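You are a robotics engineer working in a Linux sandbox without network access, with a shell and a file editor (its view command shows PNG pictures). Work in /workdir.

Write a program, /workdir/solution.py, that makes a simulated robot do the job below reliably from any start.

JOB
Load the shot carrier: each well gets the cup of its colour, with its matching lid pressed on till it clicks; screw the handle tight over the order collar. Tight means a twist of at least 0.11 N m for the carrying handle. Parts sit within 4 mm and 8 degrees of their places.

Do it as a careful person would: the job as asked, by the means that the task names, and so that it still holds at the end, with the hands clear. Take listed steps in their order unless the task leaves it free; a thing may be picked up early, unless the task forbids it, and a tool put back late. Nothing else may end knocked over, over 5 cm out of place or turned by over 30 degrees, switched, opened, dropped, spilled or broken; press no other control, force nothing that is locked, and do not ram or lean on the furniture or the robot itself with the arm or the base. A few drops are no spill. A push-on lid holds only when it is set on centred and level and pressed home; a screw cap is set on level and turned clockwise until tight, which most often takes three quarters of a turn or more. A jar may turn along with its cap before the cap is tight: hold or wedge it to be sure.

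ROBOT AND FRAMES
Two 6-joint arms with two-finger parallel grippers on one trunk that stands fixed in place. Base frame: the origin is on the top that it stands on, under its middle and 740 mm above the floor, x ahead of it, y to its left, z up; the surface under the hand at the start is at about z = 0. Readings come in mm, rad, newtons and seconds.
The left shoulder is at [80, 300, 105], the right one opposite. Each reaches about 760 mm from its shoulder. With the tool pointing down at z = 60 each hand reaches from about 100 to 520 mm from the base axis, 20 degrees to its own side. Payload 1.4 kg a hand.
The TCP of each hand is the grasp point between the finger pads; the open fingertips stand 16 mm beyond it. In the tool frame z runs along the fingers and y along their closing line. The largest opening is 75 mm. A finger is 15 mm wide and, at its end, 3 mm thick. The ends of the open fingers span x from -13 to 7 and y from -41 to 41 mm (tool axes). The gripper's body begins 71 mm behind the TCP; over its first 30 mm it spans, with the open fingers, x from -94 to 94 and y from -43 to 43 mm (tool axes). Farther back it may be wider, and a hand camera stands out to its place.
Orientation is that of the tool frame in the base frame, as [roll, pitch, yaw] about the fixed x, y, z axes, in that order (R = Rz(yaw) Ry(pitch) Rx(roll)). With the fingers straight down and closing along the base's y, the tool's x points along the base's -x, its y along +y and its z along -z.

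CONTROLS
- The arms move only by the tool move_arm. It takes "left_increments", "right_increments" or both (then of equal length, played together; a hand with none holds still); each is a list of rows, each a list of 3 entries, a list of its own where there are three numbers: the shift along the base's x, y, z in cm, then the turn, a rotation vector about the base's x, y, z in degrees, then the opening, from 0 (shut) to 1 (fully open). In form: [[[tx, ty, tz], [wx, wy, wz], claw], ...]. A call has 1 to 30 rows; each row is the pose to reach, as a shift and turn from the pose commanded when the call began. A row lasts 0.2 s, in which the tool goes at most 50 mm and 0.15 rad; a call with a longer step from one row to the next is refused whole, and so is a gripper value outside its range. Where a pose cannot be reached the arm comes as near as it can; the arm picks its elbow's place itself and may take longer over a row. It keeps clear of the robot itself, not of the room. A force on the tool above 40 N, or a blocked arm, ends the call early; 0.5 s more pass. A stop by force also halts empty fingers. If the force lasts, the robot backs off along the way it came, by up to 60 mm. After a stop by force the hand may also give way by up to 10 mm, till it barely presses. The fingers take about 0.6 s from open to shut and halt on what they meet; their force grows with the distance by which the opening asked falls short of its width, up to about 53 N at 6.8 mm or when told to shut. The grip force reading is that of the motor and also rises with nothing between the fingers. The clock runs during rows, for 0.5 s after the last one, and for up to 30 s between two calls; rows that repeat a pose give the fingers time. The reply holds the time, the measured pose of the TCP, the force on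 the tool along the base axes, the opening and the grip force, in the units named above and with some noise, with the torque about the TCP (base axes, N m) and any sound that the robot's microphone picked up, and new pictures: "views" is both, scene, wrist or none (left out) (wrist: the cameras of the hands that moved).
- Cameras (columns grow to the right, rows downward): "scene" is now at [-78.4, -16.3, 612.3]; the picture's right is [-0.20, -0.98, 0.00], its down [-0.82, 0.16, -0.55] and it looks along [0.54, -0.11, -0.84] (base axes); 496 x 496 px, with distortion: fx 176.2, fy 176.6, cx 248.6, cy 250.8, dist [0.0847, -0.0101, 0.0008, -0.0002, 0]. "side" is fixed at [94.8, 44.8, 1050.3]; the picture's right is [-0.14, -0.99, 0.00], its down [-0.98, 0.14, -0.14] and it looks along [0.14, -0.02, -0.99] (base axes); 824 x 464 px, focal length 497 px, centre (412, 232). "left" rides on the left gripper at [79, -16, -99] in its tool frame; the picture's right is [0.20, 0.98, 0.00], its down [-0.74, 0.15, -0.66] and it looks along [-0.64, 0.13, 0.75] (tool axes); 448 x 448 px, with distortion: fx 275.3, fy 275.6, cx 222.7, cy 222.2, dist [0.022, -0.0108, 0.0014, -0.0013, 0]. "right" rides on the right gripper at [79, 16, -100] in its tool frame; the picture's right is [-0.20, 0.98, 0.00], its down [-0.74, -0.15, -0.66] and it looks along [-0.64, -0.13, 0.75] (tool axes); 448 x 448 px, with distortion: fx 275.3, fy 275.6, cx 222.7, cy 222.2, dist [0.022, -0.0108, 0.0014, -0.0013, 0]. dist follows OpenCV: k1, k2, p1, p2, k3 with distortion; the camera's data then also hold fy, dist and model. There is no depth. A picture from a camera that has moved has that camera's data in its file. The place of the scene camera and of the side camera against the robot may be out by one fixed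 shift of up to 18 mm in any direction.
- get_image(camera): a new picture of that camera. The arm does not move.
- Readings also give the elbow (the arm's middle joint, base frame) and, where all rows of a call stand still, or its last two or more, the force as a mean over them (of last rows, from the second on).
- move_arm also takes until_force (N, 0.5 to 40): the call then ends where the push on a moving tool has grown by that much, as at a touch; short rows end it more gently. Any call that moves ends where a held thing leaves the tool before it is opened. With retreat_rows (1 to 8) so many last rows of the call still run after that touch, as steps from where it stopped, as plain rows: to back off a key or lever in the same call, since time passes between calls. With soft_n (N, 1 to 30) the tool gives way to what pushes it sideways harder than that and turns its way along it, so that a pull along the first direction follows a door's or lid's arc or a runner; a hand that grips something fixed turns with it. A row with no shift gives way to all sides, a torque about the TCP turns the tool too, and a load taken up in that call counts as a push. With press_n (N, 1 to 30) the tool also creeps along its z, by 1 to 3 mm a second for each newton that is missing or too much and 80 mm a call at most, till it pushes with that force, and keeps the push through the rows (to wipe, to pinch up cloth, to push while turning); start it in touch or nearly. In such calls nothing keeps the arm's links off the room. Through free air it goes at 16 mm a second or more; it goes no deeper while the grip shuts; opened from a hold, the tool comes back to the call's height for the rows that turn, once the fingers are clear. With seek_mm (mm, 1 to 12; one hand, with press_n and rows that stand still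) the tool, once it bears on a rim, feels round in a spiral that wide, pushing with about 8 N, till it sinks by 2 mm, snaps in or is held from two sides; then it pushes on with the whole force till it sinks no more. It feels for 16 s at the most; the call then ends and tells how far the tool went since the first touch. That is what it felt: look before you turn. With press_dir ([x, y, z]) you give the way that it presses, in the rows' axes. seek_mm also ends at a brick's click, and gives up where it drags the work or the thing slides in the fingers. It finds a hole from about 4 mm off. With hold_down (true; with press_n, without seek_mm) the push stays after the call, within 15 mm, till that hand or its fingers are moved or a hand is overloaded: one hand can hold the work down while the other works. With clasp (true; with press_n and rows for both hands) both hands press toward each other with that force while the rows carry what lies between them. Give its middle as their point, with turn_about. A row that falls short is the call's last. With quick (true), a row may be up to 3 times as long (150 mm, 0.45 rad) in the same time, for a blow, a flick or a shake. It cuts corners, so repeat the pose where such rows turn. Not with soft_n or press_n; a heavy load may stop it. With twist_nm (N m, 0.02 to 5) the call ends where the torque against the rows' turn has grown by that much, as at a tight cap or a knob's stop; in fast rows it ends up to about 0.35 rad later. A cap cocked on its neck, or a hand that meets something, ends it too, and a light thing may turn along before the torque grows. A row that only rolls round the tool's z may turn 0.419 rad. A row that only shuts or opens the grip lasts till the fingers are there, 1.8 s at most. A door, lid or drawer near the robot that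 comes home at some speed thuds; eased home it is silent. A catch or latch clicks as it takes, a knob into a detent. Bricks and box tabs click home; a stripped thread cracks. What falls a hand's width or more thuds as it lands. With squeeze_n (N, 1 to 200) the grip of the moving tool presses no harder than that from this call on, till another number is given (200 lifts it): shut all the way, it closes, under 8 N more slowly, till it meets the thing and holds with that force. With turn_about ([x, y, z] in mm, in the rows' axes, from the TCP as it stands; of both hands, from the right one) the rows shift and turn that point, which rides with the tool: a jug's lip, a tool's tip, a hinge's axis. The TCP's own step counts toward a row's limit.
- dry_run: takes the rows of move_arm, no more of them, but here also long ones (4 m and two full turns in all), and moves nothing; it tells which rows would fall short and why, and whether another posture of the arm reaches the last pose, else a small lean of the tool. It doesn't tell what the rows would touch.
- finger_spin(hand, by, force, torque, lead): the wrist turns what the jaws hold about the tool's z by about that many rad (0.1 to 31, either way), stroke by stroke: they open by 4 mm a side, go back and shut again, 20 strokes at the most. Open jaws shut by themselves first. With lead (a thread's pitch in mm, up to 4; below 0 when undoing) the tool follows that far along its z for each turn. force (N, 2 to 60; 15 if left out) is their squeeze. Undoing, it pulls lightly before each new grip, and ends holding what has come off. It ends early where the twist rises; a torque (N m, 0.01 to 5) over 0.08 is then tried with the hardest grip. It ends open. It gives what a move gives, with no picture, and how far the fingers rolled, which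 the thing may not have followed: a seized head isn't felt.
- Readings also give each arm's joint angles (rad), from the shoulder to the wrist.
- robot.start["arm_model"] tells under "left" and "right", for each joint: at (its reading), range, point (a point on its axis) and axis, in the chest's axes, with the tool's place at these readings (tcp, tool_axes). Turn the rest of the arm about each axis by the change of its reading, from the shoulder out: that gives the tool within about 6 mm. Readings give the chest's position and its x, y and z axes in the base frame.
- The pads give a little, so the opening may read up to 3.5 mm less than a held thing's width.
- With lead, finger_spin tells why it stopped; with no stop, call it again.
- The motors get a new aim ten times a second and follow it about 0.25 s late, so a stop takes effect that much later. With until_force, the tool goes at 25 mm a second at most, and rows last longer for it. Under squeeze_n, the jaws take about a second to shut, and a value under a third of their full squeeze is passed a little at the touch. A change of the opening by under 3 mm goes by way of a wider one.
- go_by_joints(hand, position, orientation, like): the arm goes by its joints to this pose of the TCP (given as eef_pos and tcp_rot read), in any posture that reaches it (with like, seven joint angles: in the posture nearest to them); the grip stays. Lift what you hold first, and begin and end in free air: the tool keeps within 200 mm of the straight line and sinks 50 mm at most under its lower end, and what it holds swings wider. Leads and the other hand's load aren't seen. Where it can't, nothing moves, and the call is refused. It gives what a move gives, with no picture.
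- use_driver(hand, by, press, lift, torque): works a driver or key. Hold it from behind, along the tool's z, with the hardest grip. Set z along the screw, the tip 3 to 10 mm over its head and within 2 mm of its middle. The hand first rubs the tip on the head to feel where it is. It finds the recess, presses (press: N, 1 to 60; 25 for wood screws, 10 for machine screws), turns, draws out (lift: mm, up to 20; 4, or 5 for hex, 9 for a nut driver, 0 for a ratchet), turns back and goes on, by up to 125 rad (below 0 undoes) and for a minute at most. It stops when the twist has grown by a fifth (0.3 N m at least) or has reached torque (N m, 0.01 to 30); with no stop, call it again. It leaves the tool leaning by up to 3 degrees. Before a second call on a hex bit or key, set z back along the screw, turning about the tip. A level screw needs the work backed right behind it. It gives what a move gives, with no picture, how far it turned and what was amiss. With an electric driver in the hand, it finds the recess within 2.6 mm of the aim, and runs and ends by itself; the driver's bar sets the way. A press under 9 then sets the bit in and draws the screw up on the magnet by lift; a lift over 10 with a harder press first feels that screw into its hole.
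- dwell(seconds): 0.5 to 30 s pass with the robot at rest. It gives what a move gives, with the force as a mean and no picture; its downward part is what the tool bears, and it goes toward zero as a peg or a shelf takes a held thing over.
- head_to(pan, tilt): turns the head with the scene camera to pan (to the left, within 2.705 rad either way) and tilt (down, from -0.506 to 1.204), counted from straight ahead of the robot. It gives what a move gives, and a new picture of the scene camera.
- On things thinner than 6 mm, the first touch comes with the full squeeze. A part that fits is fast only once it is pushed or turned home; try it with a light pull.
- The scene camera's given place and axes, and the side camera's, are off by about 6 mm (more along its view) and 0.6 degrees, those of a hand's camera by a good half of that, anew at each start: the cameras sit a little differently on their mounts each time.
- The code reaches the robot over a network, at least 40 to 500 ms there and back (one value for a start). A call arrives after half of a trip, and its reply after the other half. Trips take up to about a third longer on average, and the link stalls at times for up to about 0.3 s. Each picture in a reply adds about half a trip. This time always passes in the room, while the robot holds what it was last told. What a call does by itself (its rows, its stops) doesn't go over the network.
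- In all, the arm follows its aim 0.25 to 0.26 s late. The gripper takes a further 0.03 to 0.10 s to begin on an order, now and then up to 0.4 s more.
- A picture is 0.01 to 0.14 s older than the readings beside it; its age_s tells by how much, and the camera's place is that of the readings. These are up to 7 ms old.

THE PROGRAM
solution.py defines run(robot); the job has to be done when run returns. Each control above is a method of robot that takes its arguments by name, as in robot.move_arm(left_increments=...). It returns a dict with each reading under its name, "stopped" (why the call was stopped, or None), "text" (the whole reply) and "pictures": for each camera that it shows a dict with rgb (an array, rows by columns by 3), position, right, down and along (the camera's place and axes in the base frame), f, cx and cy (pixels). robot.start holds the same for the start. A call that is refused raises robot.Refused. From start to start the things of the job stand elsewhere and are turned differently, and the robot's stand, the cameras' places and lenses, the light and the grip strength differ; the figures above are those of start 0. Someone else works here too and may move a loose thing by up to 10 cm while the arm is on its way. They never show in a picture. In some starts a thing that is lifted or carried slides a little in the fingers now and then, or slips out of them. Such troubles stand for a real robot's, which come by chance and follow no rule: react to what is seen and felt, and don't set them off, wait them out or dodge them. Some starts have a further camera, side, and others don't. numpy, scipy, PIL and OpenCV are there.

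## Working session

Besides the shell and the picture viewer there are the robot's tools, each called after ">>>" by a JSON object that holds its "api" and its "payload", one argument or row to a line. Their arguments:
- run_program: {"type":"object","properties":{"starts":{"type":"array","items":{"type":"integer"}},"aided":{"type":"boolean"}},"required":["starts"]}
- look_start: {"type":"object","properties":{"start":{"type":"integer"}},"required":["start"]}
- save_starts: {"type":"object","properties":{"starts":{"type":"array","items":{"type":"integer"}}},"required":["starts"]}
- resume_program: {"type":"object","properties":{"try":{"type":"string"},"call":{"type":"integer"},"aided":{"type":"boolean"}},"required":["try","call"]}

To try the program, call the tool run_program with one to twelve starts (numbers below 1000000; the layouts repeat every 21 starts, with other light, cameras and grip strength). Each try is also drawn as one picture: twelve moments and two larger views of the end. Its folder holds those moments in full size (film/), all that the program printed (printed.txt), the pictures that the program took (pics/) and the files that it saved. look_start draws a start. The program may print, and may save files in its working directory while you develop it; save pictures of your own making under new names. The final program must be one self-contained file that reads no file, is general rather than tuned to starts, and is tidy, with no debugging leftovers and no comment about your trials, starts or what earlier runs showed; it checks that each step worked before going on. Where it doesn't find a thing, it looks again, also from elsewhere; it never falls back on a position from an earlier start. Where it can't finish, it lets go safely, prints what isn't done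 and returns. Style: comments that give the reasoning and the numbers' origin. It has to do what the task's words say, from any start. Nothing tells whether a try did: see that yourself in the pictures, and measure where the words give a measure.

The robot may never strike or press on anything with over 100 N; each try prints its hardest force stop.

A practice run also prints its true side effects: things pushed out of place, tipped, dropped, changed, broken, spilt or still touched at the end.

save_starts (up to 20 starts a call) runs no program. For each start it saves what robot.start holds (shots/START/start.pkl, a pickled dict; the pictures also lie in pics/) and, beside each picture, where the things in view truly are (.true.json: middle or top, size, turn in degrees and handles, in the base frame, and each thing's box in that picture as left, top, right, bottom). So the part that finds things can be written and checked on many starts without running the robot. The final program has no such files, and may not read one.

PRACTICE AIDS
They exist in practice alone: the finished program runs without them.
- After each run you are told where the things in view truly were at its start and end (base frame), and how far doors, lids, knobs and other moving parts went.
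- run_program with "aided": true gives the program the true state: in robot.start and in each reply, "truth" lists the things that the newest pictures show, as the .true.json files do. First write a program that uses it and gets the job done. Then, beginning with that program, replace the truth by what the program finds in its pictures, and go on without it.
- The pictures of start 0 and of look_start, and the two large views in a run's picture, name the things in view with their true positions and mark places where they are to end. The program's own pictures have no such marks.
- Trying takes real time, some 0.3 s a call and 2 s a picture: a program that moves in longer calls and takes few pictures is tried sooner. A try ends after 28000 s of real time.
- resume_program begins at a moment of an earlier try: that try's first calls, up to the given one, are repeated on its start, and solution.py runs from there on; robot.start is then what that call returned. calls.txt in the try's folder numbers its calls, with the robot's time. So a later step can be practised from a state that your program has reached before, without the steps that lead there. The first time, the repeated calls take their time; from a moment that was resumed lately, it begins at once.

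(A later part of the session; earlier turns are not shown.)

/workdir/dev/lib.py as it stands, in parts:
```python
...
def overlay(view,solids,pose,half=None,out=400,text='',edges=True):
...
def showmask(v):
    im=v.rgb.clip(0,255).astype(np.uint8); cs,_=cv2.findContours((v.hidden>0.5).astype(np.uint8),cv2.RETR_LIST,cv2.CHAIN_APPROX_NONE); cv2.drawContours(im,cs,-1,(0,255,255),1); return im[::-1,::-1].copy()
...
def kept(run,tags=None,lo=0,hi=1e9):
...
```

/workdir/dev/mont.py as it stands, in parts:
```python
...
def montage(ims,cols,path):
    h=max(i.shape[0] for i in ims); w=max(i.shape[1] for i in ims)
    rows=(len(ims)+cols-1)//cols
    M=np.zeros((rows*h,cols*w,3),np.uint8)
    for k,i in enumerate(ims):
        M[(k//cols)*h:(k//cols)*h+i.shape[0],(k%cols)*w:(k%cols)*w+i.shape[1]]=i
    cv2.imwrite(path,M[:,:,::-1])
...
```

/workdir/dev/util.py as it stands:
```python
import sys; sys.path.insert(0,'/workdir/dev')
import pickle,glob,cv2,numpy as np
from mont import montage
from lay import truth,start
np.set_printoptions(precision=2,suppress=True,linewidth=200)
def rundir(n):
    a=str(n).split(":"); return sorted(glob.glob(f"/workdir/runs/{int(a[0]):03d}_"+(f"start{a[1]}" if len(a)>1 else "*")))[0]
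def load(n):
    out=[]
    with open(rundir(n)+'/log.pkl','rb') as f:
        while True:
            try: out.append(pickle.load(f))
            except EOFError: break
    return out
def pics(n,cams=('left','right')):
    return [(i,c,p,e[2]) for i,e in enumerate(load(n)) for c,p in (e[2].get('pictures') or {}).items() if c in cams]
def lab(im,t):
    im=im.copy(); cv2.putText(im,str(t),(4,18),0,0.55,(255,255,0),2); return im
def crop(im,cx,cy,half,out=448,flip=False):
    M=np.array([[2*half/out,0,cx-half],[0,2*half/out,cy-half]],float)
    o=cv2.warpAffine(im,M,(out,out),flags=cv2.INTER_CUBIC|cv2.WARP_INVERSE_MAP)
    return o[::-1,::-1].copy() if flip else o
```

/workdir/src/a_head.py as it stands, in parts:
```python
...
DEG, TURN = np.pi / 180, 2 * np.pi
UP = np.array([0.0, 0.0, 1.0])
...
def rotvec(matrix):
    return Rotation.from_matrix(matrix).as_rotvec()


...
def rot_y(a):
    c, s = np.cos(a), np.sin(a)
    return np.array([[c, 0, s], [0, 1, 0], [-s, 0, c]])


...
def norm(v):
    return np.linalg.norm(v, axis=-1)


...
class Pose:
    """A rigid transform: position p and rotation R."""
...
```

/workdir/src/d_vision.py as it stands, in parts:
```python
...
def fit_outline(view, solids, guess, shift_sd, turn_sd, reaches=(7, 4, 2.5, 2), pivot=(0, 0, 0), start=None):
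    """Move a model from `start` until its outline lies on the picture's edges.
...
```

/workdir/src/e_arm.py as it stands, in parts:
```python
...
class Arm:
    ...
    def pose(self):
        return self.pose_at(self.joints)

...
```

```bash
cd /workdir/dev; ./o 27:109 settle | awk '/plan handle/{f=1} f' | cut -c1-170 | head -60
```

```text
[242 630s] plan handle 16.90 right 30.00 47.87 56.00 83.14
[244 635s] locate handle 0.83 114 [-0.2 1.1 -0.5] [303. -22.1 -0.5] T[0 2 1] t0
[246 640s] locate handle 0.88 129 [0.9 -0.4 -0.6] [303.9 -22.5 -1.1] T[-1 2 1] t0
[248 645s] locate handle 0.71 107 [-0. -0.1 -0. ] [303.9 -22.6 -1.2] T[-1 3 1] t0
[248 645s] grasp miss [0.24 -0.45 -0.37]
[249 647s] gripped 30.70 46.40
[251 650s] slid 0.40 0.71
[251 650s] grip handle 30.40 0.71 104 [7.2 0.4 19.7] [-0.3 -2.4 0.2] T[-2 1 1] t1
[251 650s] FAILED the right arm does not reach [429. -58. 195.]
[254 659s] lowered to -4 [2.5 0.6 -0.6] [-1, -0.3, -1.1] T[0 4 0] t0
[256 662s] let go handle T[-1 2 1] t0
[264 681s] seek handle 0 3 [302. -29. 0.] 1.03 T[-1 3 0] t0
[264 681s] plan handle 16.90 right 30.00 47.44 56.00 83.14
[266 686s] locate handle 0.90 120 [-0.6 0.1 -0.8] [301.3 -28.8 -0.8] T[-1 3 1] t0
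[268 691s] locate handle 0.86 126 [0. 0.1 -0.3] [301.3 -28.7 -1. ] T[-1 3 1] t0
[270 696s] locate handle 0.68 104 [0. 0.2 -0.3] [301.3 -28.5 -1.3] T[-1 2 1] t0
[270 696s] grasp miss [-0.01 0.18 -0.34]
[271 698s] gripped 30.70 46.20
[273 700s] grip handle 30.70 0.71 107 [-0.9 0.4 -1.2] [-0.4 -2. 0.2] T[0 2 -1] t1
[275 708s] grip handle 30.70 0.73 109 [-0.1 -0.5 0.4] [0.4 0.2 -0.2] T[0 1 -1] t2
[275 708s] carrier 0.84 202 [-0.2 -0.4 0.3] [0.2 -0.1 -0.1]
[275 708s] line up [0. -0.5 -38.2]
[277 713s] slid 0.61 0.79
[277 713s] grip handle 30.70 0.79 117 [-12.5 -1.8 8.3] [0.7 -6. -0.3] T[-4 -12 0] t3
[277 713s] carrier 0.72 238 [0.8 -0.5 0.1] [0.2 0.1 0. ]
[277 713s] line up [-1.1 -13.4 -9.9]
[279 718s] grip handle 30.70 0.72 106 [-0.1 -0.3 0.5] [0.2 0.2 -0.1] T[-2 -8 0] t8
[279 718s] carrier 0.80 300 [-0.1 0.1 0.5] [0.2 -0. 0.2]
[279 718s] line up [-0.6 -1. -13.3]
[281 722s] grip handle 30.70 0.76 112 [-0. -0.1 -0.1] [0. -0.1 -0. ] T[-3 -9 0] t7
[281 722s] carrier 0.75 257 [0.1 -0.2 0.2] [0.3 -0.2 -0.2]
[281 722s] line up [-0.9 -0.9 -17.3]
[283 726s] grip handle 30.70 0.71 105 [0.3 0.3 -0.1] [-0.2 0.2 0.1] T[-2 -8 0] t8
[283 726s] carrier 0.82 305 [0.4 -0.1 0.2] [0.2 -0.1 0.2]
[283 726s] line up [1. -0.1 -13.9]
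[285 731s] grip handle 30.70 0.70 103 [-0.3 -0.4 0.2] [0.3 -0.1 -0.1] T[-2 -9 0] t8
[285 731s] carrier 0.78 291 [-0.4 0.2 0.2] [0.3 -0.1 0.1]
[285 731s] line up [-1.1 0.4 -14.4]
[286 735s] lowered to -3 [0. 0.5 -3.7] [8.1, 2.4, 2.1] T[-3 -9 -4] t8
[287 737s] carrier 0.80 312 [0.2 -0.2 0.4] [-0. 0.1 -0.3]
[289 740s] carrier 0.85 317 [-1. 0.5 0.5] [0.1 -0. 0.2]
[289 740s] screw 24 T 0.03 drag -0.25 lag 0.11 [1.5, 0.7, -0.1] z34 t9 y-178 c[439, -59, -6]
[291 744s] carrier 0.90 354 [-0.6 -0.1 0.4] [-0.1 -0. -0.3]
[291 744s] screw 48 T 0.03 drag 0.16 lag 0.12 [4.2, 1.6, 2] z34 t9 y158 c[439, -59, -6]
[293 747s] carrier 0.91 334 [0.1 -0.1 0.4] [-0.1 -0.2 -0.2]
[293 747s] screw 72 T 0.02 drag 0.35 lag 0.13 [-3, -2.2, -0.9] z34 t9 y134 c[439, -59, -6]
[295 750s] carrier 0.82 322 [0.3 0.3 0.3] [0. -0.4 0.2]
[295 750s] screw 96 T 0.05 drag 0.03 lag 0.19 [-1.1, -1.7, 0.7] z34 t8 y110 c[439, -59, -6]
[297 753s] carrier 0.84 345 [-0.2 0.3 0.1] [0.1 -0.4 0.2]
[297 753s] screw 100 T -0.01 drag -0.14 lag 0.08 [-0.2, -0.4, 1.2] z34 t9 y106 c[439, -59, -6]
[302 768s] FAILED the handle did not stay on the stud
[310 785s] carrier 0.72 505 [0.5 -1.2 -0.7] [-0.2 -0.2 -0.5]
[310 785s] seated? handle 0.21 33 1.88 T[-57 34 -39] t100
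[310 785s] carrier 0.77 570 [0.2 0.2 -1.2] [-0. -0.5 0.2]
[310 785s] seated? handle 0.14 18 2.27 T[-57 34 -38] t100
[310 785s] carrier 0.72 487 [1.1 -1. -0.8] [0.1 -0.3 0.3]
[310 785s] seated? handle 0.28 37 1.89 T[-58 34 -39] t100
[317 805s] seek handle 0 3 [358. -134. 0.] 0.46 T[15 109 -4] t100
[337 851s] seek wide [145. -464. 0.] 0.61 T[227 440 -4] t100
[344 869s] seek handle 12 3 [254. -519. 0.] 0.47 T[119 494 -4] t100
```

```bash
cd /workdir/dev; cat > t42.py <<'E'
from lib import *
import sys
ims=[]
for k in kept(sys.argv[1],['grip'],int(sys.argv[2]),int(sys.argv[3])):
    ims.append(overlay(k.view,k.solids,k.pose,half=int(sys.argv[4]) if len(sys.argv)>4 else 95,out=380,text=str(k.n)))
montage(ims,4,'../out/m.png')
E
python3 t42.py 27:109 235 300
```

```text
(no output)
```

View /workdir/out/m.png

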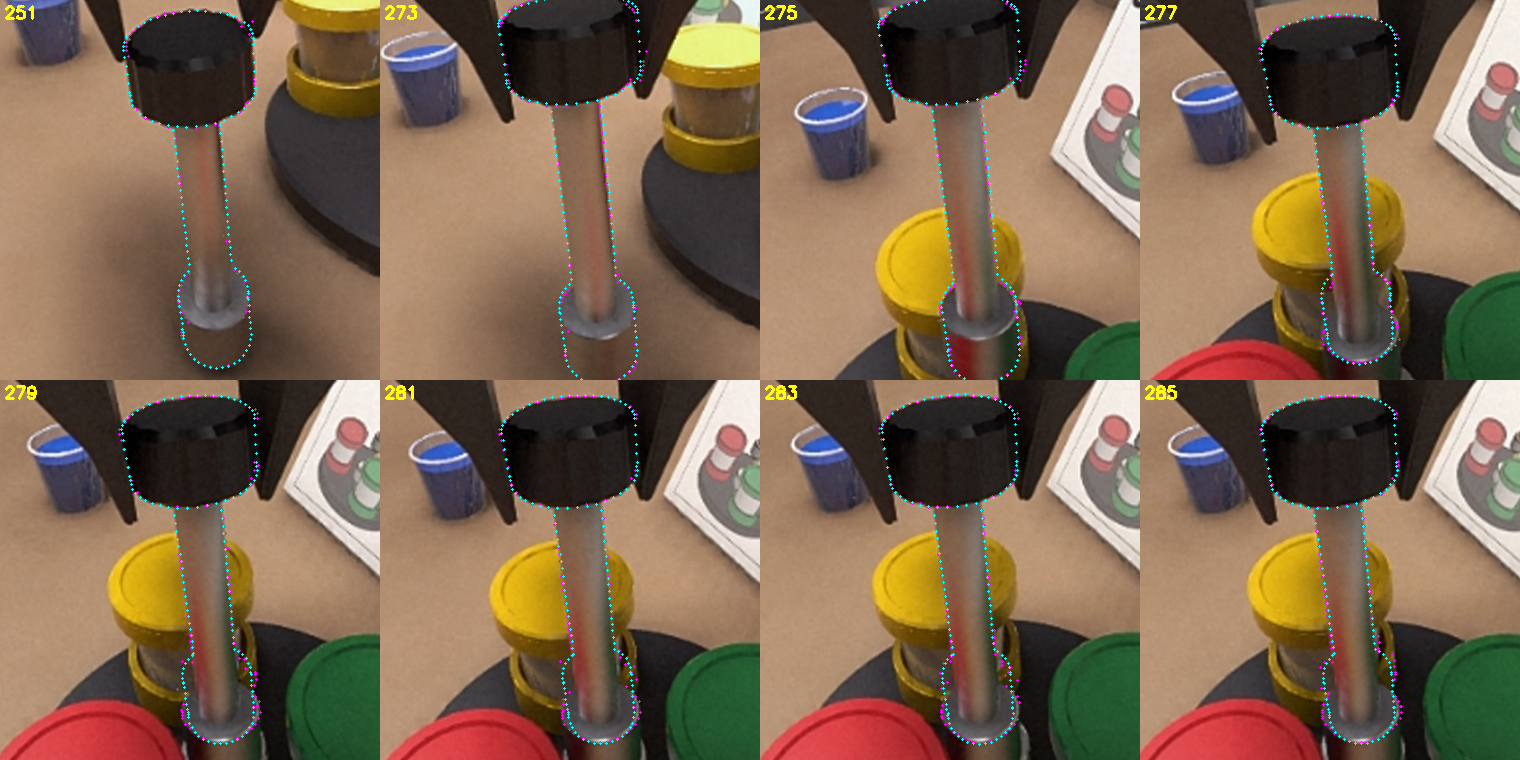

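```bash
cd /workdir/dev; cat > t44.py <<'E'
from lib import *
for k in kept('27:109',['grip'],275,281):
    g=kept('27:109',['grip'],275,275)[0].pose
    res=[]
    for down in (0,4,8,12):
      for sw in range(-12,13,3):
        piv=g(96*UP); T=rot_y(sw*DEG); st=Pose(piv+T@(g.p-piv)-down*g.R[:,2],T@g.R)
        f=fit_outline(k.view,k.solids,g,(6,.5,6),np.array([1,9,1])*DEG,pivot=96*UP,start=st)
        res.append((round(f.share,2),f.count,tuple((g.R.T@(f.pose(96*UP)-piv)).round(1).tolist()),tuple((rotvec(f.pose.R@g.R.T)/DEG).round(1).tolist()),down,sw))
    print(k.n)
    for r in sorted(res,reverse=True)[:36:3]: print('  ',r)
E
python3 t44.py; cd ..; grep -h -A1 " slid " runs/0{19,2?}_*/out.txt | grep " grip " | sed "s/  */ /g" | cut -c1-150
```

```text
275
   (np.float64(0.78), 115, (5.3, -0.4, -2.1), (1.0, -5.9, -0.5), 0, -6)
   (np.float64(0.77), 114, (-0.1, 0.0, 0.1), (0.0, -0.1, -0.0), 4, -6)
   (np.float64(0.75), 113, (-0.1, 0.0, 0.1), (0.0, -0.1, -0.0), 4, 0)
   (np.float64(0.61), 92, (4.0, -0.3, -5.5), (0.1, -0.1, -0.0), 8, -3)
   (np.float64(0.61), 91, (3.9, -0.3, -5.9), (0.1, -0.3, -0.1), 12, -9)
   (np.float64(0.57), 87, (6.0, -0.6, -4.8), (-0.7, 7.1, 0.4), 4, 6)
   (np.float64(0.51), 78, (5.9, -0.4, -7.1), (-0.1, 4.6, 0.1), 8, 0)
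   (np.float64(0.47), 70, (-4.0, 0.2, 1.7), (-0.2, 1.7, 0.1), 0, 6)
   (np.float64(0.46), 66, (-2.3, -0.1, -5.1), (0.8, -11.8, -0.4), 8, -12)
   (np.float64(0.44), 66, (-0.3, 0.1, -0.5), (-0.1, 3.1, 0.1), 4, 3)
   (np.float64(0.38), 58, (-1.7, 0.2, -0.8), (-0.5, 8.2, 0.3), 0, 12)
   (np.float64(0.34), 52, (5.7, -0.4, -10.3), (-0.9, 12.6, 0.6), 12, 9)
277
   (np.float64(0.79), 118, (4.9, -0.5, -1.9), (0.7, -6.0, -0.3), 0, -6)
   (np.float64(0.79), 118, (4.8, -0.5, -1.9), (0.7, -6.0, -0.3), 4, -12)
   (np.float64(0.62), 90, (-1.9, -0.1, 0.8), (-0.4, 0.2, 0.2), 4, 3)
   (np.float64(0.6), 90, (-1.3, -0.1, 0.6), (-0.2, -0.4, 0.1), 0, 0)
   (np.float64(0.52), 77, (3.4, -0.3, -5.3), (-0.0, 0.3, 0.0), 8, 0)
   (np.float64(0.46), 67, (6.1, -0.5, -5.8), (-0.7, 9.5, 0.4), 8, 6)
   (np.float64(0.46), 65, (-4.1, 0.2, -7.0), (1.0, -13.6, -0.4), 8, -9)
   (np.float64(0.44), 62, (-7.5, 0.4, 3.3), (-0.5, 3.9, 0.3), 0, 6)
   (np.float64(0.43), 62, (0.9, -0.3, -2.2), (-0.9, 7.4, 0.6), 4, 6)
   (np.float64(0.41), 57, (-4.8, 0.3, 0.7), (-0.7, 9.7, 0.5), 0, 12)
   (np.float64(0.38), 53, (-1.1, -0.3, -5.0), (-0.8, 4.6, 0.5), 8, 3)
   (np.float64(0.36), 49, (-5.5, 0.2, -2.7), (-0.7, 8.3, 0.4), 8, 9)
279
   (np.float64(0.74), 109, (5.7, -0.5, -2.4), (0.9, -5.8, -0.4), 0, -9)
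   (np.float64(0.69), 101, (-0.6, -0.0, 0.2), (0.0, -0.4, -0.0), 4, -6)
   (np.float64(0.67), 99, (-0.6, -0.0, 0.2), (0.0, -0.4, -0.0), 4, -3)
   (np.float64(0.59), 86, (-1.3, -0.0, -1.1), (0.7, -9.4, -0.3), 4, -9)
   (np.float64(0.54), 76, (-6.8, 0.2, 2.8), (-0.6, 3.6, 0.3), 0, 9)
   (np.float64(0.49), 71, (-5.0, -0.0, -1.4), (0.5, -11.7, -0.2), 8, -12)
   (np.float64(0.47), 65, (-5.3, 0.3, -3.9), (-0.2, 2.1, 0.1), 8, 6)
   (np.float64(0.46), 64, (0.4, -0.3, -2.3), (-0.9, 9.0, 0.6), 4, 9)
   (np.float64(0.42), 59, (-4.8, 0.4, -6.9), (0.1, 1.1, -0.0), 12, 0)
   (np.float64(0.41), 57, (-4.9, 0.4, -6.9), (0.0, 1.0, -0.0), 12, 3)
   (np.float64(0.39), 58, (-5.8, 0.2, -4.6), (0.3, -5.7, -0.1), 12, -3)
   (np.float64(0.38), 51, (-5.1, 0.3, -6.5), (-0.9, 12.3, 0.6), 12, 12)
281
   (np.float64(0.76), 113, (5.3, -0.5, -2.2), (0.9, -6.0, -0.4), 0, -6)
   (np.float64(0.7), 105, (-0.6, -0.0, 0.2), (0.0, -0.2, -0.0), 4, -3)
   (np.float64(0.66), 95, (-3.3, 0.0, 1.3), (-0.3, 1.0, 0.2), 4, 3)
   (np.float64(0.61), 90, (-0.1, -0.1, -1.3), (0.7, -8.7, -0.3), 4, -9)
   (np.float64(0.53), 76, (3.3, -0.3, -3.9), (-0.6, 8.8, 0.4), 4, 6)
   (np.float64(0.49), 71, (-3.8, -0.2, -4.4), (0.5, -12.3, -0.2), 8, -12)
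   (np.float64(0.47), 68, (-1.8, -0.2, -6.2), (0.3, -8.0, -0.2), 8, -9)
   (np.float64(0.46), 65, (1.9, -0.4, -3.9), (-1.2, 12.0, 0.8), 4, 12)
   (np.float64(0.44), 63, (-3.5, 0.1, -6.6), (-0.1, 0.5, 0.1), 12, 0)
   (np.float64(0.43), 61, (-5.1, 0.1, -5.9), (-0.0, -3.3, 0.0), 12, -3)
   (np.float64(0.42), 62, (-6.0, 0.3, -5.0), (0.3, -6.0, -0.1), 12, -9)
   (np.float64(0.4), 55, (-7.5, 0.1, -3.5), (-1.3, 8.3, 0.8), 8, 12)
[253 619s] grip handle 30.30 0.84 124 [ 7.3 -0.5 17.9] [ 0.2 -0.8 -0.1] T[-2 0 0] t1
[218 594s] grip yellow cup 47.40 0.86 56 [ 6.7 1.3 -4.5] [-0.6 9.5 0.6] T[ 1 2 -1] t2
[234 574s] grip green lid 54.30 0.78 42 [ 1.1 0.1 -0.4] [ 0.4 2. -0.2] T[-2 7 -1] t0
[96 236s] grip yellow cup 45.50 0.90 79 [-4.8 -0.5 1.5] [ 0.1 12.1 -0.1] T[ 13 -14 -5] t0
[103 258s] grip yellow cup 45.50 0.74 134 [-18.7 -1.6 16.4] [ 0.7 -8. -0.9] T[-33 -18 -12] t11
[107 267s] grip yellow cup 45.50 0.80 83 [ 7.9 -0.6 1.9] [ 1.3 6.1 -1.5] T[-33 -17 2] t8
[143 370s] grip green cup 47.20 0.82 99 [-0.3 0.1 1.9] [ 0.1 -3.7 -0.1] T[-4 4 -1] t3
[251 650s] grip handle 30.40 0.71 104 [ 7.2 0.4 19.7] [-0.3 -2.4 0.2] T[-2 1 1] t1
[277 713s] grip handle 30.70 0.79 117 [-12.5 -1.8 8.3] [ 0.7 -6. -0.3] T[ -4 -12 0] t3
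[157 424s] grip red cup 48.50 0.97 137 [1.3 2.1 8.3] [-1.5 -0.4 0.3] T[0 0 0] t2
```

```bash
cd /workdir/dev; ./o 27:105 settle | awk '/plan yellow cup/{f=1} f' | cut -c1-150 | head -62; python3 t42.py 27:105 90 112 85
```

```text
[85 206s] plan yellow cup 23.61 right 40.00 124.64 74.00 29.63
[88 216s] locate yellow cup 0.89 67 [-2.7 -4.1 6. ] [195. 211.6 6. ] T[5 -1 -6] t0
[90 221s] locate yellow cup 0.86 120 [1.7 0.5 -0.3] [196.8 212.2 5.7] T[3 -1 -6] t0
[92 226s] locate yellow cup 0.68 89 [-5.8 10.5 -0.4] [191. 222.6 5.3] T[9 -12 -5] t0
[92 226s] grasp miss [-5.7 10.42 0.46]
[94 233s] gripped 45.50 15.30
[96 236s] slid 0.55 0.90
[96 236s] grip yellow cup 45.50 0.90 79 [-4.8 -0.5 1.5] [0.1 12.1 -0.1] T[13 -14 -5] t0
[99 249s] grip yellow cup 45.50 0.69 50 [8.5 1. -7.4] [-0.6 4.4 0.8] T[-10 -6 -8] t13
[99 249s] carrier 0.96 137 [0.1 0.6 1. ] [0.1 0.5 -0. ]
[99 249s] line up [13.7 6.8 -55.2]
[101 254s] grip yellow cup 45.50 0.61 43 [2.6 1. -1.9] [-0.4 -1.3 0.6] T[-11 -8 -8] t13
[101 254s] carrier 0.80 145 [-0.2 0.7 0.6] [0.2 0.1 -0.3]
[101 254s] line up [3.2 0.7 -19.4]
[103 258s] slid 0.53 0.74
[103 258s] grip yellow cup 45.50 0.74 134 [-18.7 -1.6 16.4] [0.7 -8. -0.9] T[-33 -18 -12] t11
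[103 258s] carrier 0.80 150 [0.4 -0.3 0.5] [0.2 0.2 -0.1]
[103 258s] line up [-19.8 -10.7 -24.5]
[105 262s] grip yellow cup 45.50 0.69 123 [-0.9 -0.2 0.3] [0.2 -0.9 -0.2] T[-29 -17 -4] t2
[105 262s] carrier 0.98 183 [-0.5 -0.2 0.8] [0.2 0. 0.3]
[105 262s] line up [0.8 0.9 -56. ]
[107 267s] slid 0.50 0.80
[107 267s] grip yellow cup 45.50 0.80 83 [7.9 -0.6 1.9] [1.3 6.1 -1.5] T[-33 -17 2] t8
[107 267s] carrier 0.88 164 [-0.3 0.5 0.3] [0.2 0.1 0. ]
[107 267s] line up [-5. -1.2 -25. ]
[109 272s] grip yellow cup 45.50 0.57 59 [-2.2 -1.1 -0.6] [1.1 -0.2 -1.4] T[-37 -19 -2] t5
[109 272s] carrier 0.86 166 [-0.5 -0.5 0.4] [0.1 0.3 0. ]
[109 272s] line up [-7.3 -3. -30.7]
[110 278s] lowered to 7.00 [17.2 -1.2 26.7] [0.3, 0.7, 4] T[-27 -16 21] t15
[113 284s] grip yellow cup 45.10 0.40 29 [7.6 -1.5 -13. ] [0.8 9.9 -1.2] T[-28 -14 -7] t16
[113 284s] carrier 0.89 171 [-0.1 -0. 0.2] [-0. 0.4 0.1]
[113 284s] line up [-6.5 -2.9 -28.3]
[115 289s] grip yellow cup 45.10 0.40 29 [6.3 -1.4 -11.6] [0.8 8.7 -1.2] T[-29 -14 -7] t16
[115 289s] carrier 0.91 176 [-0.3 0.1 0. ] [0. 0.3 -0. ]
[115 289s] line up [-6.3 -2.4 -28.2]
[117 294s] grip yellow cup 45.10 0.36 26 [6.8 -1.2 -12.5] [0.7 10. -1. ] T[-28 -15 -6] t16
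[117 294s] carrier 0.89 171 [-0.3 0.3 -0.5] [-0.1 0.4 0.1]
[117 294s] line up [-6.4 -2.8 -28.3]
[119 298s] grip yellow cup 45.10 0.32 25 [8. -1.6 -14.1] [0.9 12.4 -1.3] T[-27 -13 -6] t17
[119 298s] carrier 0.89 170 [-0.1 -0.4 -0.7] [-0.1 0.5 0.1]
[119 298s] line up [-6.9 -2.9 -27.9]
[121 303s] grip yellow cup 45.10 0.30 23 [7.4 -1.1 -13.5] [0.6 13.4 -1. ] T[-27 -14 -6] t17
[121 303s] carrier 0.92 176 [-0.3 -0.1 -0.6] [-0.2 0.5 0.1]
[121 303s] line up [-6.7 -2.8 -27.9]
[123 308s] grip yellow cup 45.10 0.35 28 [8.2 -1.6 -16. ] [0.9 13.3 -1.4] T[-26 -13 -6] t18
[123 308s] carrier 0.92 176 [-0.8 -0.3 -1.3] [-0.3 0.6 0.1]
[123 308s] line up [-7.8 -3.6 -27.6]
[124 314s] ! move_arm {stopped: stopped in row 20 (right hand): the arm was blocked; the commanded pose is now the measured one, stopped in row 20 (ri
[124 314s] FAILED the right arm did not get there: stopped in row 20 (right hand): the arm was blocked; the commanded pose is now the measured one
[127 326s] lowered to -4 [0.1 -0. -3. ] [-0.5, -0.4, 0.6] T[-43 -30 -9] t34
[128 328s] lowered to -9 [4.9 1.5 -2.6] [-2, -2.9, -1] T[-41 -27 -9] t34
[130 333s] let go yellow cup T[-71 -49 3] t0
[140 362s] seek yellow cup 0 3 [325. -17. 0.] 0.92 T[-3 2 0] t0
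[140 362s] plan yellow cup 14.72 right 15.00 107.69 74.00 29.90
[144 380s] locate yellow cup 0.83 120 [-0.6 3.7 0.7] [324. -12.9 0.7] T[-2 -2 -1] t0
[146 385s] locate yellow cup 0.82 117 [0.3 -0.8 0.2] [324.4 -13.7 1. ] T[-2 -1 -1] t0
[148 390s] locate yellow cup 0.79 112 [-0.4 0.6 -0.3] [324. -13.1 0.7] T[-2 -2 -1] t0
[148 390s] grasp miss [-0.31 0.54 -2.41]
[150 397s] gripped 46.50 15.80
[152 400s] grip yellow cup 46.50 0.82 117 [-1. -0.2 0.7] [-0.1 -0.3 0. ] T[-1 -2 -1] t1
[155 409s] grip yellow cup 46.50 0.84 118 [-0.6 0. 0.5] [-0.2 -0. 0.1] T[-5 1 0] t1
[155 409s] carrier 0.96 281 [2.5 -1.3 0.8] [0. 0.1 -0.5]
```

View /workdir/out/m.png

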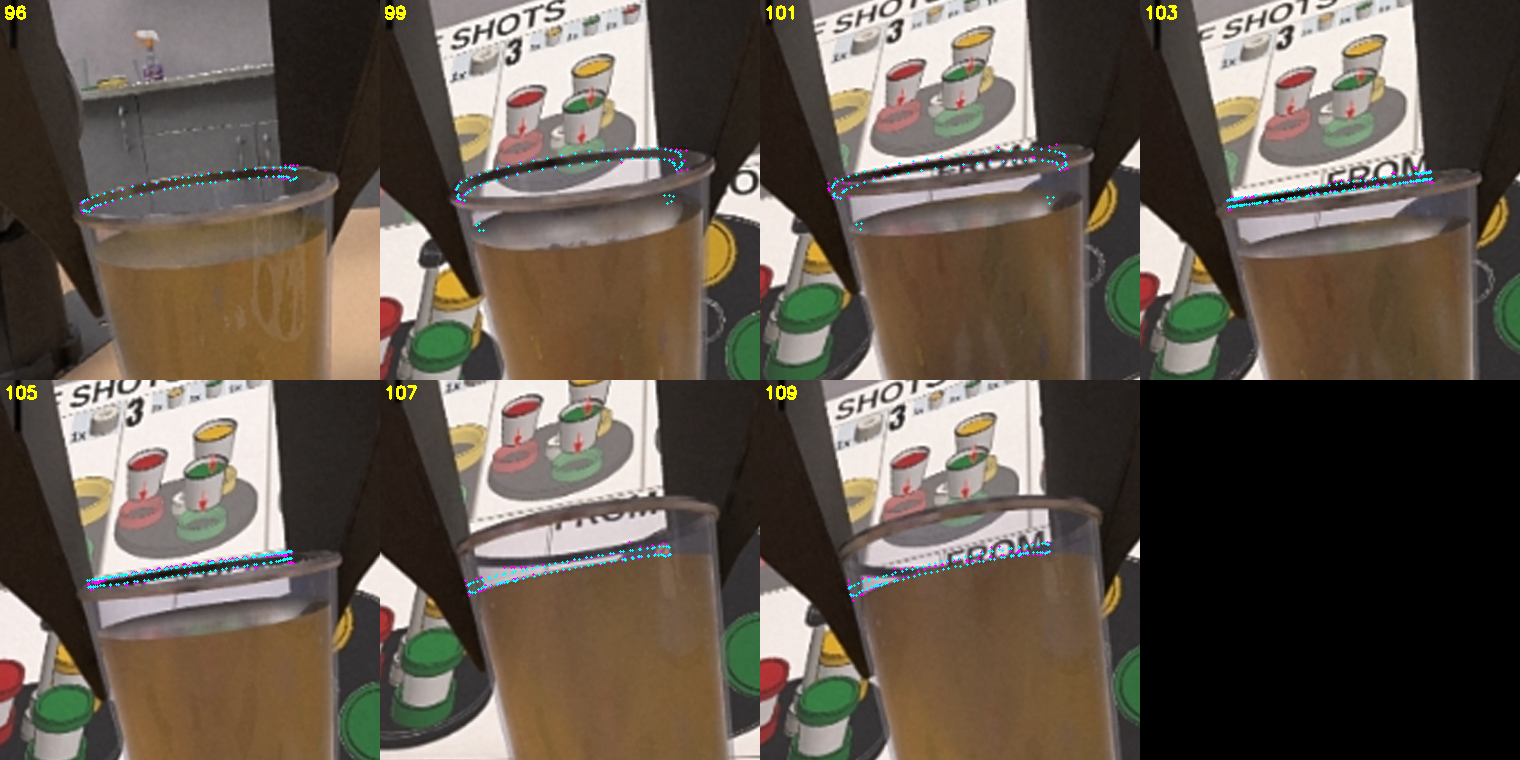

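```bash
cd /workdir/dev; cat > t45.py <<'E'
import glob,re,numpy as np,collections
rows=collections.defaultdict(list)
for f in sorted(glob.glob('/workdir/runs/02[2-9]_*/out.txt')+glob.glob('/workdir/runs/0[3-9]*/out.txt')):
    cur=None
    for l in open(f):
        w=l.split('] ',1)[-1].split()
        if not w: continue
        nums=lambda s:[float(x) for x in re.findall(r'-?\d+\.?\d*',s)]
        if w[0]=='plan':
            kind=[x for x in w if x in('cup','lid','collar','handle')][0]; n=nums(l.split(kind)[1])
            cur=dict(f=f.split('/')[-2],kind=kind,tilt=n[1],loc=[],grip=[],low=0,fail=0,n=l.split()[0],lines=0); rows[kind,n[1]].append(cur)
        elif w[0]=='relay': cur=None
        elif cur and w[0]=='locate': n=nums(l.split(cur['kind'])[1]); cur['loc'].append((n[0],np.linalg.norm(n[2:5])))
        elif cur and w[0]=='grip': n=nums(l.split(cur['kind'])[1]); cur['grip'].append((n[1],np.linalg.norm(n[3:6]),n[-1]))
        elif cur and w[0]=='lowered': cur['low']+=1
        elif cur and w[0]=='line': cur['lines']+=1
        elif cur and w[0]=='FAILED': cur['fail']+=1; cur=None
for k in sorted(rows):
    r=[c for c in rows[k] if len(c['loc'])==3 and c['grip']]
    if not r: continue
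    d=[c['loc'][2][1] for c in r]; g=[min(x[0] for x in c['grip']) for c in r]; m=[max(x[1] for x in c['grip']) for c in r]; t=[max(x[2] for x in c['grip']) for c in r]
    print(k,len(r),f'last locate move med {np.median(d):.1f} max {max(d):.1f} | grip share med {np.median(g):.2f} min {min(g):.2f} move med {np.median(m):.1f} max {max(m):.1f} | tilt med {np.median(t):.0f} max {max(t):.0f} | lower {np.mean([c["low"] for c in r]):.2f} lines {np.mean([c["lines"] for c in r]):.1f} fails',sum(c['fail'] for c in r))
E
python3 t45.py; cat > t46.py <<'E'
from lib import *
import sys
ims=[]
for k in kept(sys.argv[1],['locate'],int(sys.argv[2]),int(sys.argv[3])):
    ims.append(overlay(k.view,k.solids,k.pose,half=110,out=440,text=str(k.n)))
ims.append(cv2.resize(showmask(k.view),(440,440)))
montage(ims,4,'../out/m.png')
E
python3 t46.py 27:105 86 93
```

```text
('collar', 0.0) 2 last locate move med 0.6 max 0.7 | grip share med 0.73 min 0.73 move med 2.7 max 3.5 | tilt med 2 max 4 | lower 2.00 lines 4.0 fails 0
('collar', 15.0) 7 last locate move med 0.6 max 1.1 | grip share med 0.84 min 0.74 move med 1.1 max 4.4 | tilt med 1 max 3 | lower 2.00 lines 3.7 fails 0
('collar', 20.0) 14 last locate move med 0.7 max 1.2 | grip share med 0.84 min 0.76 move med 0.7 max 1.8 | tilt med 1 max 6 | lower 2.00 lines 3.9 fails 0
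('collar', 25.0) 5 last locate move med 0.7 max 0.9 | grip share med 0.86 min 0.72 move med 0.6 max 2.9 | tilt med 1 max 4 | lower 2.00 lines 3.8 fails 0
('cup', 5.0) 1 last locate move med 0.4 max 0.4 | grip share med 0.83 min 0.83 move med 1.2 max 1.2 | tilt med 1 max 1 | lower 2.00 lines 3.0 fails 0
('cup', 10.0) 32 last locate move med 0.8 max 1.5 | grip share med 0.85 min 0.78 move med 1.0 max 8.7 | tilt med 1 max 4 | lower 2.00 lines 2.7 fails 0
('cup', 15.0) 15 last locate move med 0.8 max 1.6 | grip share med 0.83 min 0.76 move med 1.2 max 3.9 | tilt med 1 max 4 | lower 2.00 lines 2.9 fails 0
('cup', 20.0) 17 last locate move med 0.9 max 1.4 | grip share med 0.81 min 0.65 move med 1.9 max 5.1 | tilt med 1 max 5 | lower 2.00 lines 3.2 fails 0
('cup', 25.0) 7 last locate move med 0.7 max 1.2 | grip share med 0.78 min 0.71 move med 1.9 max 2.9 | tilt med 1 max 4 | lower 2.00 lines 3.6 fails 0
('cup', 30.0) 5 last locate move med 0.7 max 1.8 | grip share med 0.76 min 0.72 move med 2.7 max 3.7 | tilt med 1 max 2 | lower 2.00 lines 3.4 fails 0
('cup', 35.0) 1 last locate move med 3.9 max 3.9 | grip share med 0.85 min 0.85 move med 1.7 max 1.7 | tilt med 2 max 2 | lower 2.00 lines 3.0 fails 0
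('cup', 40.0) 5 last locate move med 1.2 max 12.0 | grip share med 0.69 min 0.30 move med 6.5 max 24.9 | tilt med 3 max 18 | lower 1.80 lines 6.2 fails 1
('handle', 15.0) 3 last locate move med 1.0 max 1.2 | grip share med 0.74 min 0.68 move med 0.8 max 2.1 | tilt med 2 max 3 | lower 1.00 lines 4.7 fails 0
('handle', 20.0) 4 last locate move med 1.1 max 1.1 | grip share med 0.65 min 0.64 move med 1.6 max 2.9 | tilt med 1 max 1 | lower 1.00 lines 5.0 fails 0
('handle', 25.0) 11 last locate move med 0.6 max 1.2 | grip share med 0.70 min 0.66 move med 1.1 max 19.3 | tilt med 2 max 2 | lower 1.00 lines 4.6 fails 1
('handle', 30.0) 4 last locate move med 0.6 max 0.9 | grip share med 0.70 min 0.62 move med 8.3 max 21.0 | tilt med 2 max 8 | lower 0.75 lines 3.8 fails 2
('handle', 35.0) 5 last locate move med 1.3 max 2.6 | grip share med 0.61 min 0.56 move med 2.3 max 2.7 | tilt med 3 max 4 | lower 1.00 lines 5.6 fails 0
('handle', 40.0) 1 last locate move med 5.6 max 5.6 | grip share med 0.61 min 0.61 move med 2.5 max 2.5 | tilt med 1 max 1 | lower 2.00 lines 7.0 fails 0
('lid', 10.0) 2 last locate move med 0.3 max 0.4 | grip share med 0.91 min 0.90 move med 0.8 max 1.0 | tilt med 1 max 1 | lower 3.00 lines 2.0 fails 0
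('lid', 15.0) 54 last locate move med 0.5 max 1.4 | grip share med 0.88 min 0.69 move med 0.9 max 3.1 | tilt med 1 max 5 | lower 2.63 lines 3.3 fails 0
('lid', 20.0) 6 last locate move med 0.4 max 0.6 | grip share med 0.85 min 0.75 move med 0.9 max 1.5 | tilt med 1 max 3 | lower 3.00 lines 4.7 fails 0
('lid', 25.0) 12 last locate move med 0.6 max 0.9 | grip share med 0.81 min 0.65 move med 1.4 max 3.4 | tilt med 1 max 5 | lower 2.92 lines 3.2 fails 0
('lid', 30.0) 3 last locate move med 0.3 max 0.4 | grip share med 0.84 min 0.76 move med 0.9 max 0.9 | tilt med 1 max 1 | lower 2.33 lines 3.3 fails 0
('lid', 35.0) 2 last locate move med 0.9 max 1.3 | grip share med 0.77 min 0.75 move med 2.3 max 3.4 | tilt med 2 max 2 | lower 6.50 lines 2.5 fails 1
('lid', 40.0) 1 last locate move med 1.0 max 1.0 | grip share med 0.57 min 0.57 move med 1.3 max 1.3 | tilt med 1 max 1 | lower 1.00 lines 4.0 fails 0
```

View /workdir/out/m.png

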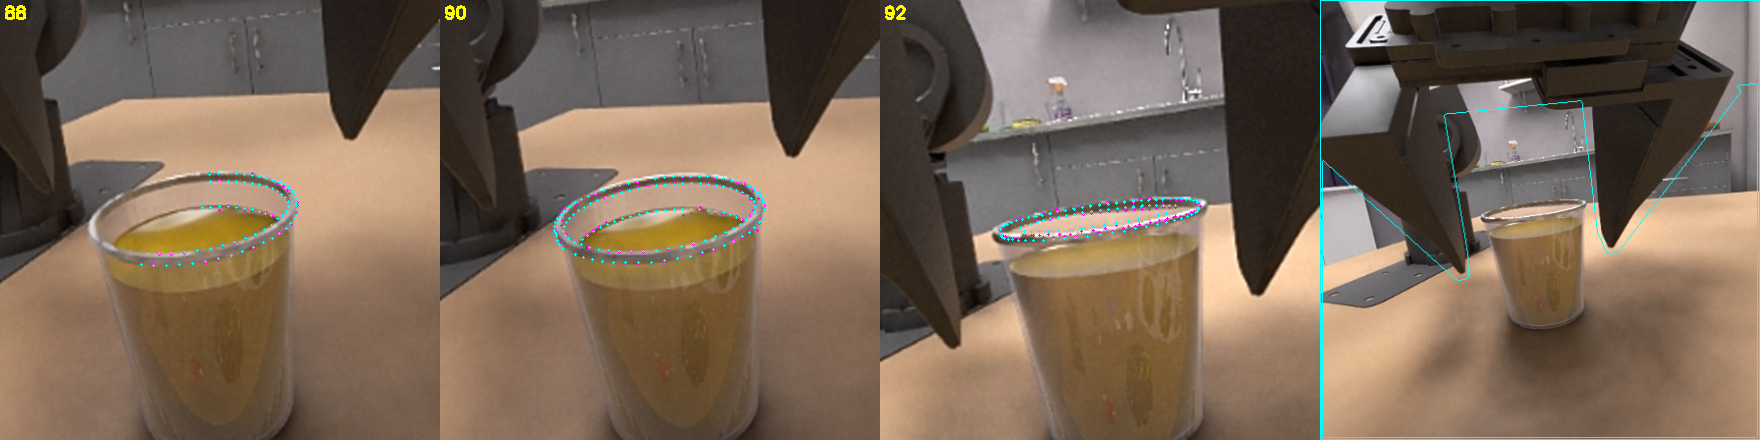

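```bash
cd /workdir; cat src/g_find.py; cat dev/ed.py; grep -n "solids\[0\]\|\.solids" src/*.py | grep -v DEV | cut -c1-140
```

```text
# ---------------------------------------------------------------------------- finding things

def grid(*axes):
    return np.stack(np.meshgrid(*axes, indexing="ij"), -1).reshape(-1, len(axes)).astype(float)


def disc(radius, z):
    return np.vstack([circle(0.35 * radius, z, 4), circle(0.7 * radius, z, 8), circle(radius, z, 14)])


def agreement(views, probes, places):
    """How well a thing at each place (x, y, yaw) explains the pictures.

    A probe is (points of the thing, a stuff, a weight): the weight counts as far as they show that stuff.
    """
    scores = []
    for some in np.array_split(places, len(places) // 4000 + 1):
        score = np.zeros(len(some))
        for points, stuff, weight in probes:
            flat = (some[:, :1] + 1j * some[:, 1:2]) + np.exp(1j * some[:, 2:]) * (points[:, 0] + 1j * points[:, 1])
            spots = np.stack([flat.real, flat.imag, np.broadcast_to(points[:, 2], flat.shape)], -1)
            shown, seen = 0, 0
            for view in views:
                pixels = view.project(spots)
                visible = 1 - sample(view.hidden, pixels)
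                shown = shown + (sample(view.like(stuff), pixels) * visible).mean(1)
                seen = seen + visible.mean(1)
            # The last term discounts what only one of many views shows.
            score += weight * shown / (np.maximum(seen, 0.35) + 0.1 * min(len(views), 4))
        scores.append(score)
    return np.concatenate(scores)


def best_place(views, probes, places, steps):
    """The best of these places, refined from the steps between them down to an eighth; and its score."""
    for _ in range(4):
        leaders = places[np.argsort(-agreement(views, probes, places))[:6]]
        steps = np.array(steps) / 2
        places = (leaders[:, None] + grid(*[[-s, 0, s] if s else [0] for s in steps])).reshape(-1, 3)
    scores = agreement(views, probes, places)
    return places[scores.argmax()], scores.max()


def find_leaflet(views):
    """The leaning sheet: paper along its edges, bare table before it, no paper beside or above it."""
    def sheet(ups, sides):
        up, side = grid(ups, sides).T
        return np.c_[up * np.cos(LEAFLET_SLOPE), side, up * np.sin(LEAFLET_SLOPE)]

    across, upward = np.linspace(-195, 195, 14), np.linspace(15, 270, 7)
    places = grid(np.arange(150, 800, 20), np.arange(-500, 501, 20), np.arange(-110, 111, 5) * DEG)
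    for band, steps in ((18, (20, 20, 5 * DEG)), (6, (16, 16, 3 * DEG))):
        inside, outside = LEAFLET_HALF - band, LEAFLET_HALF + band
        probes = [(sheet([band], across), "paper", 1), (sheet([band], across), "table", -0.5),
                  (grid([-1.5 * band], across, [0]), "table", 1), (sheet([100, 200], across), "table", -1),
                  (sheet(upward, [-inside, inside]), "paper", 1), (sheet(upward, [-outside, outside]), "paper", -1)]
        place, score = best_place(views, probes, places, steps)
        places = place[None]
    return Pose([*place[:2], 0], rot_z(place[2])), score


def well_probes(middle, colour, top=None):
    """An empty well is a ring of its colour; a filled one shows a disc of it, at the height `top`."""
    if top:
        return [(disc(21, top) + middle * [1, 1, 0], colour, 1 / 3)]
    return [(circle(24, WELL_TOP - 7, 12) + middle * [1, 1, 0], colour, 1 / 3),
            (circle(6, WELL_TOP - 7, 4) + middle * [1, 1, 0], colour, -1 / 3)]


def find_carrier(view, wells=None, near=None, tops=()):
    """The black disc with three coloured rings: its pose, its wells and a score of about 1."""
    middle, span = ([400, 0, 0], 450) if near is None else (near * [1, 1, 0], 130)
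    places = middle + grid(np.arange(-span, span, 8), np.arange(-span, span, 8), [0])
    plate = [(disc(72, DECK), "table", -1), (disc(72, DECK), "black", 1), (circle(98, DECK / 2, 16), "black", -1)]
    plate += [(disc(66, WELL_TOP), colour, 1) for colour in COLOURS]
    places = places[np.argsort(-agreement([view], plate, places))[:40]]
    places = (places[:, None] + grid([-2, 2], [-2, 2], np.arange(0, 360, 6) * DEG)).reshape(-1, 3)
    if wells is None:
        middles = [WELL_CIRCLE * heading(angle * DEG) + DECK * UP for angle in (0, 120, 240)]
        rings = [{colour: agreement([view], well_probes(m, colour), places) for colour in COLOURS} for m in middles]
        order = max(itertools.permutations(COLOURS, 3), key=lambda o: sum(r[c] for r, c in zip(rings, o)).max())
        wells = dict(zip(order, middles))
    probes = [probe for colour, m in wells.items() for probe in well_probes(m, colour, dict(tops).get(colour))]
    place, score = best_place([view], probes, places, (4, 4, 6 * DEG))
    return Pose([*place[:2], 0], rot_z(place[2])), wells, score


def part_probes(thing):
    """The top of a part shows its stuff, and what lies round it does not."""
    stuff, z, inner, outer = {"cup": (thing.colour, DRINK_LEVEL, 19, 28), "lid": (thing.colour, LID_HEIGHT - 4, 25, 34),
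                              "collar": ("white", COLLAR_HEIGHT - 2, 11, 21), "stand": ("white", 4, 24, 32),
                              "handle": ("black", HANDLE_HEIGHT - 8, 14, 27)}[thing.kind]
    return [(disc(inner, z), stuff, 1), (circle(outer, z, 16), stuff, -0.8), (circle(outer + 8, z, 12), "table", 0.2)]


def find_part(views, thing, allowed):
    """The best place for a part among those that show its stuff and pass the test `allowed`; and its score."""
    probes = part_probes(thing)
    top, stuff, _ = probes[0]
    spots = np.vstack([view.on_level(2 * np.argwhere((view.like(stuff) - view.hidden)[::2, ::2] > 0.6)[:, ::-1], top[0, 2])
                       for view in views] + [thing.place])
    places = np.unique((spots * [1, 1, 0] / 7).round(), axis=0) * 7
    places = places[allowed(places)]
    return best_place(views, probes, places, (7, 7, 0)) if len(places) else (thing.place, 0.0)


def hide_solids(view, solids, pose):
    for s in solids:
        view.hide(pose(np.vstack([circle(s.radius + 1, z, 16) for z in (s.bottom, s.top)]) + [s.x, s.y, 0]))


def hide_arm(view, arm):
    for *centre, radius in arm_balls(arm, arm.joints, arm.width):
        if (centre - view.pose.p) @ view.pose.R[:, 2] > 2 * radius:
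            view.hide(centre + circle(0.85 * radius + 4, 0, 10) @ view.pose.R.T)


import glob
def sub(name,old,new,count=1):
    p=glob.glob(f'/workdir/src/{name}*.py')[0]; s=open(p).read()
    assert s.count(old)>=1,('missing',name,old)
    assert count!=1 or s.count(old)==1,('many',name,old)
    open(p,'w').write(s.replace(old,new))
def between(name,a,b,new):
    p=glob.glob(f'/workdir/src/{name}*.py')[0]; s=open(p).read()
    i=s.index(a); j=s.index(b,i+1) if b else len(s)
    open(p,'w').write(s[:i]+new+s[j:])
src/f_room.py:16:        self.solids = part_solids(kind, colour)
src/f_room.py:78:                                             for t in loaded for s in moved_solids(t.solids, t.seat)]
src/h_survey.py:133:                    hide_solids(view, thing.solids, Pose(thing.place))
src/h_survey.py:201:            return score > 0.7 and fit_outline(view, thing.solids, Pose(place), (8, 8, 2), 0).count > 50
src/i_hands.py:88:            return fit_outline(view, thing.solids, guess, (span, span, 3), 0, start=start)
src/i_hands.py:150:            return fit_outline(in_tool, thing.solids, arm.grasp, (shift_sd, 0.5, shift_sd), np.array([1, swing_sd, 1]) * 
src/i_hands.py:160:                hide_solids(in_tool, other.solids, Pose(other.place))
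src/i_hands.py:173:        hide_solids(view, thing.solids, arm.pose * arm.grip)
src/j_job.py:15:            tops = {t.colour: t.seat[2] + t.solids[0].top for kind in ("cup", "lid")
src/j_job.py:35:        fit = fit_outline(view, moved_solids(thing.solids, seat) + others, carrier, 1, 0, (4, 2.5, 2))
src/j_job.py:98:            hide_solids(view, handle.solids, arm.pose * arm.grip)
```

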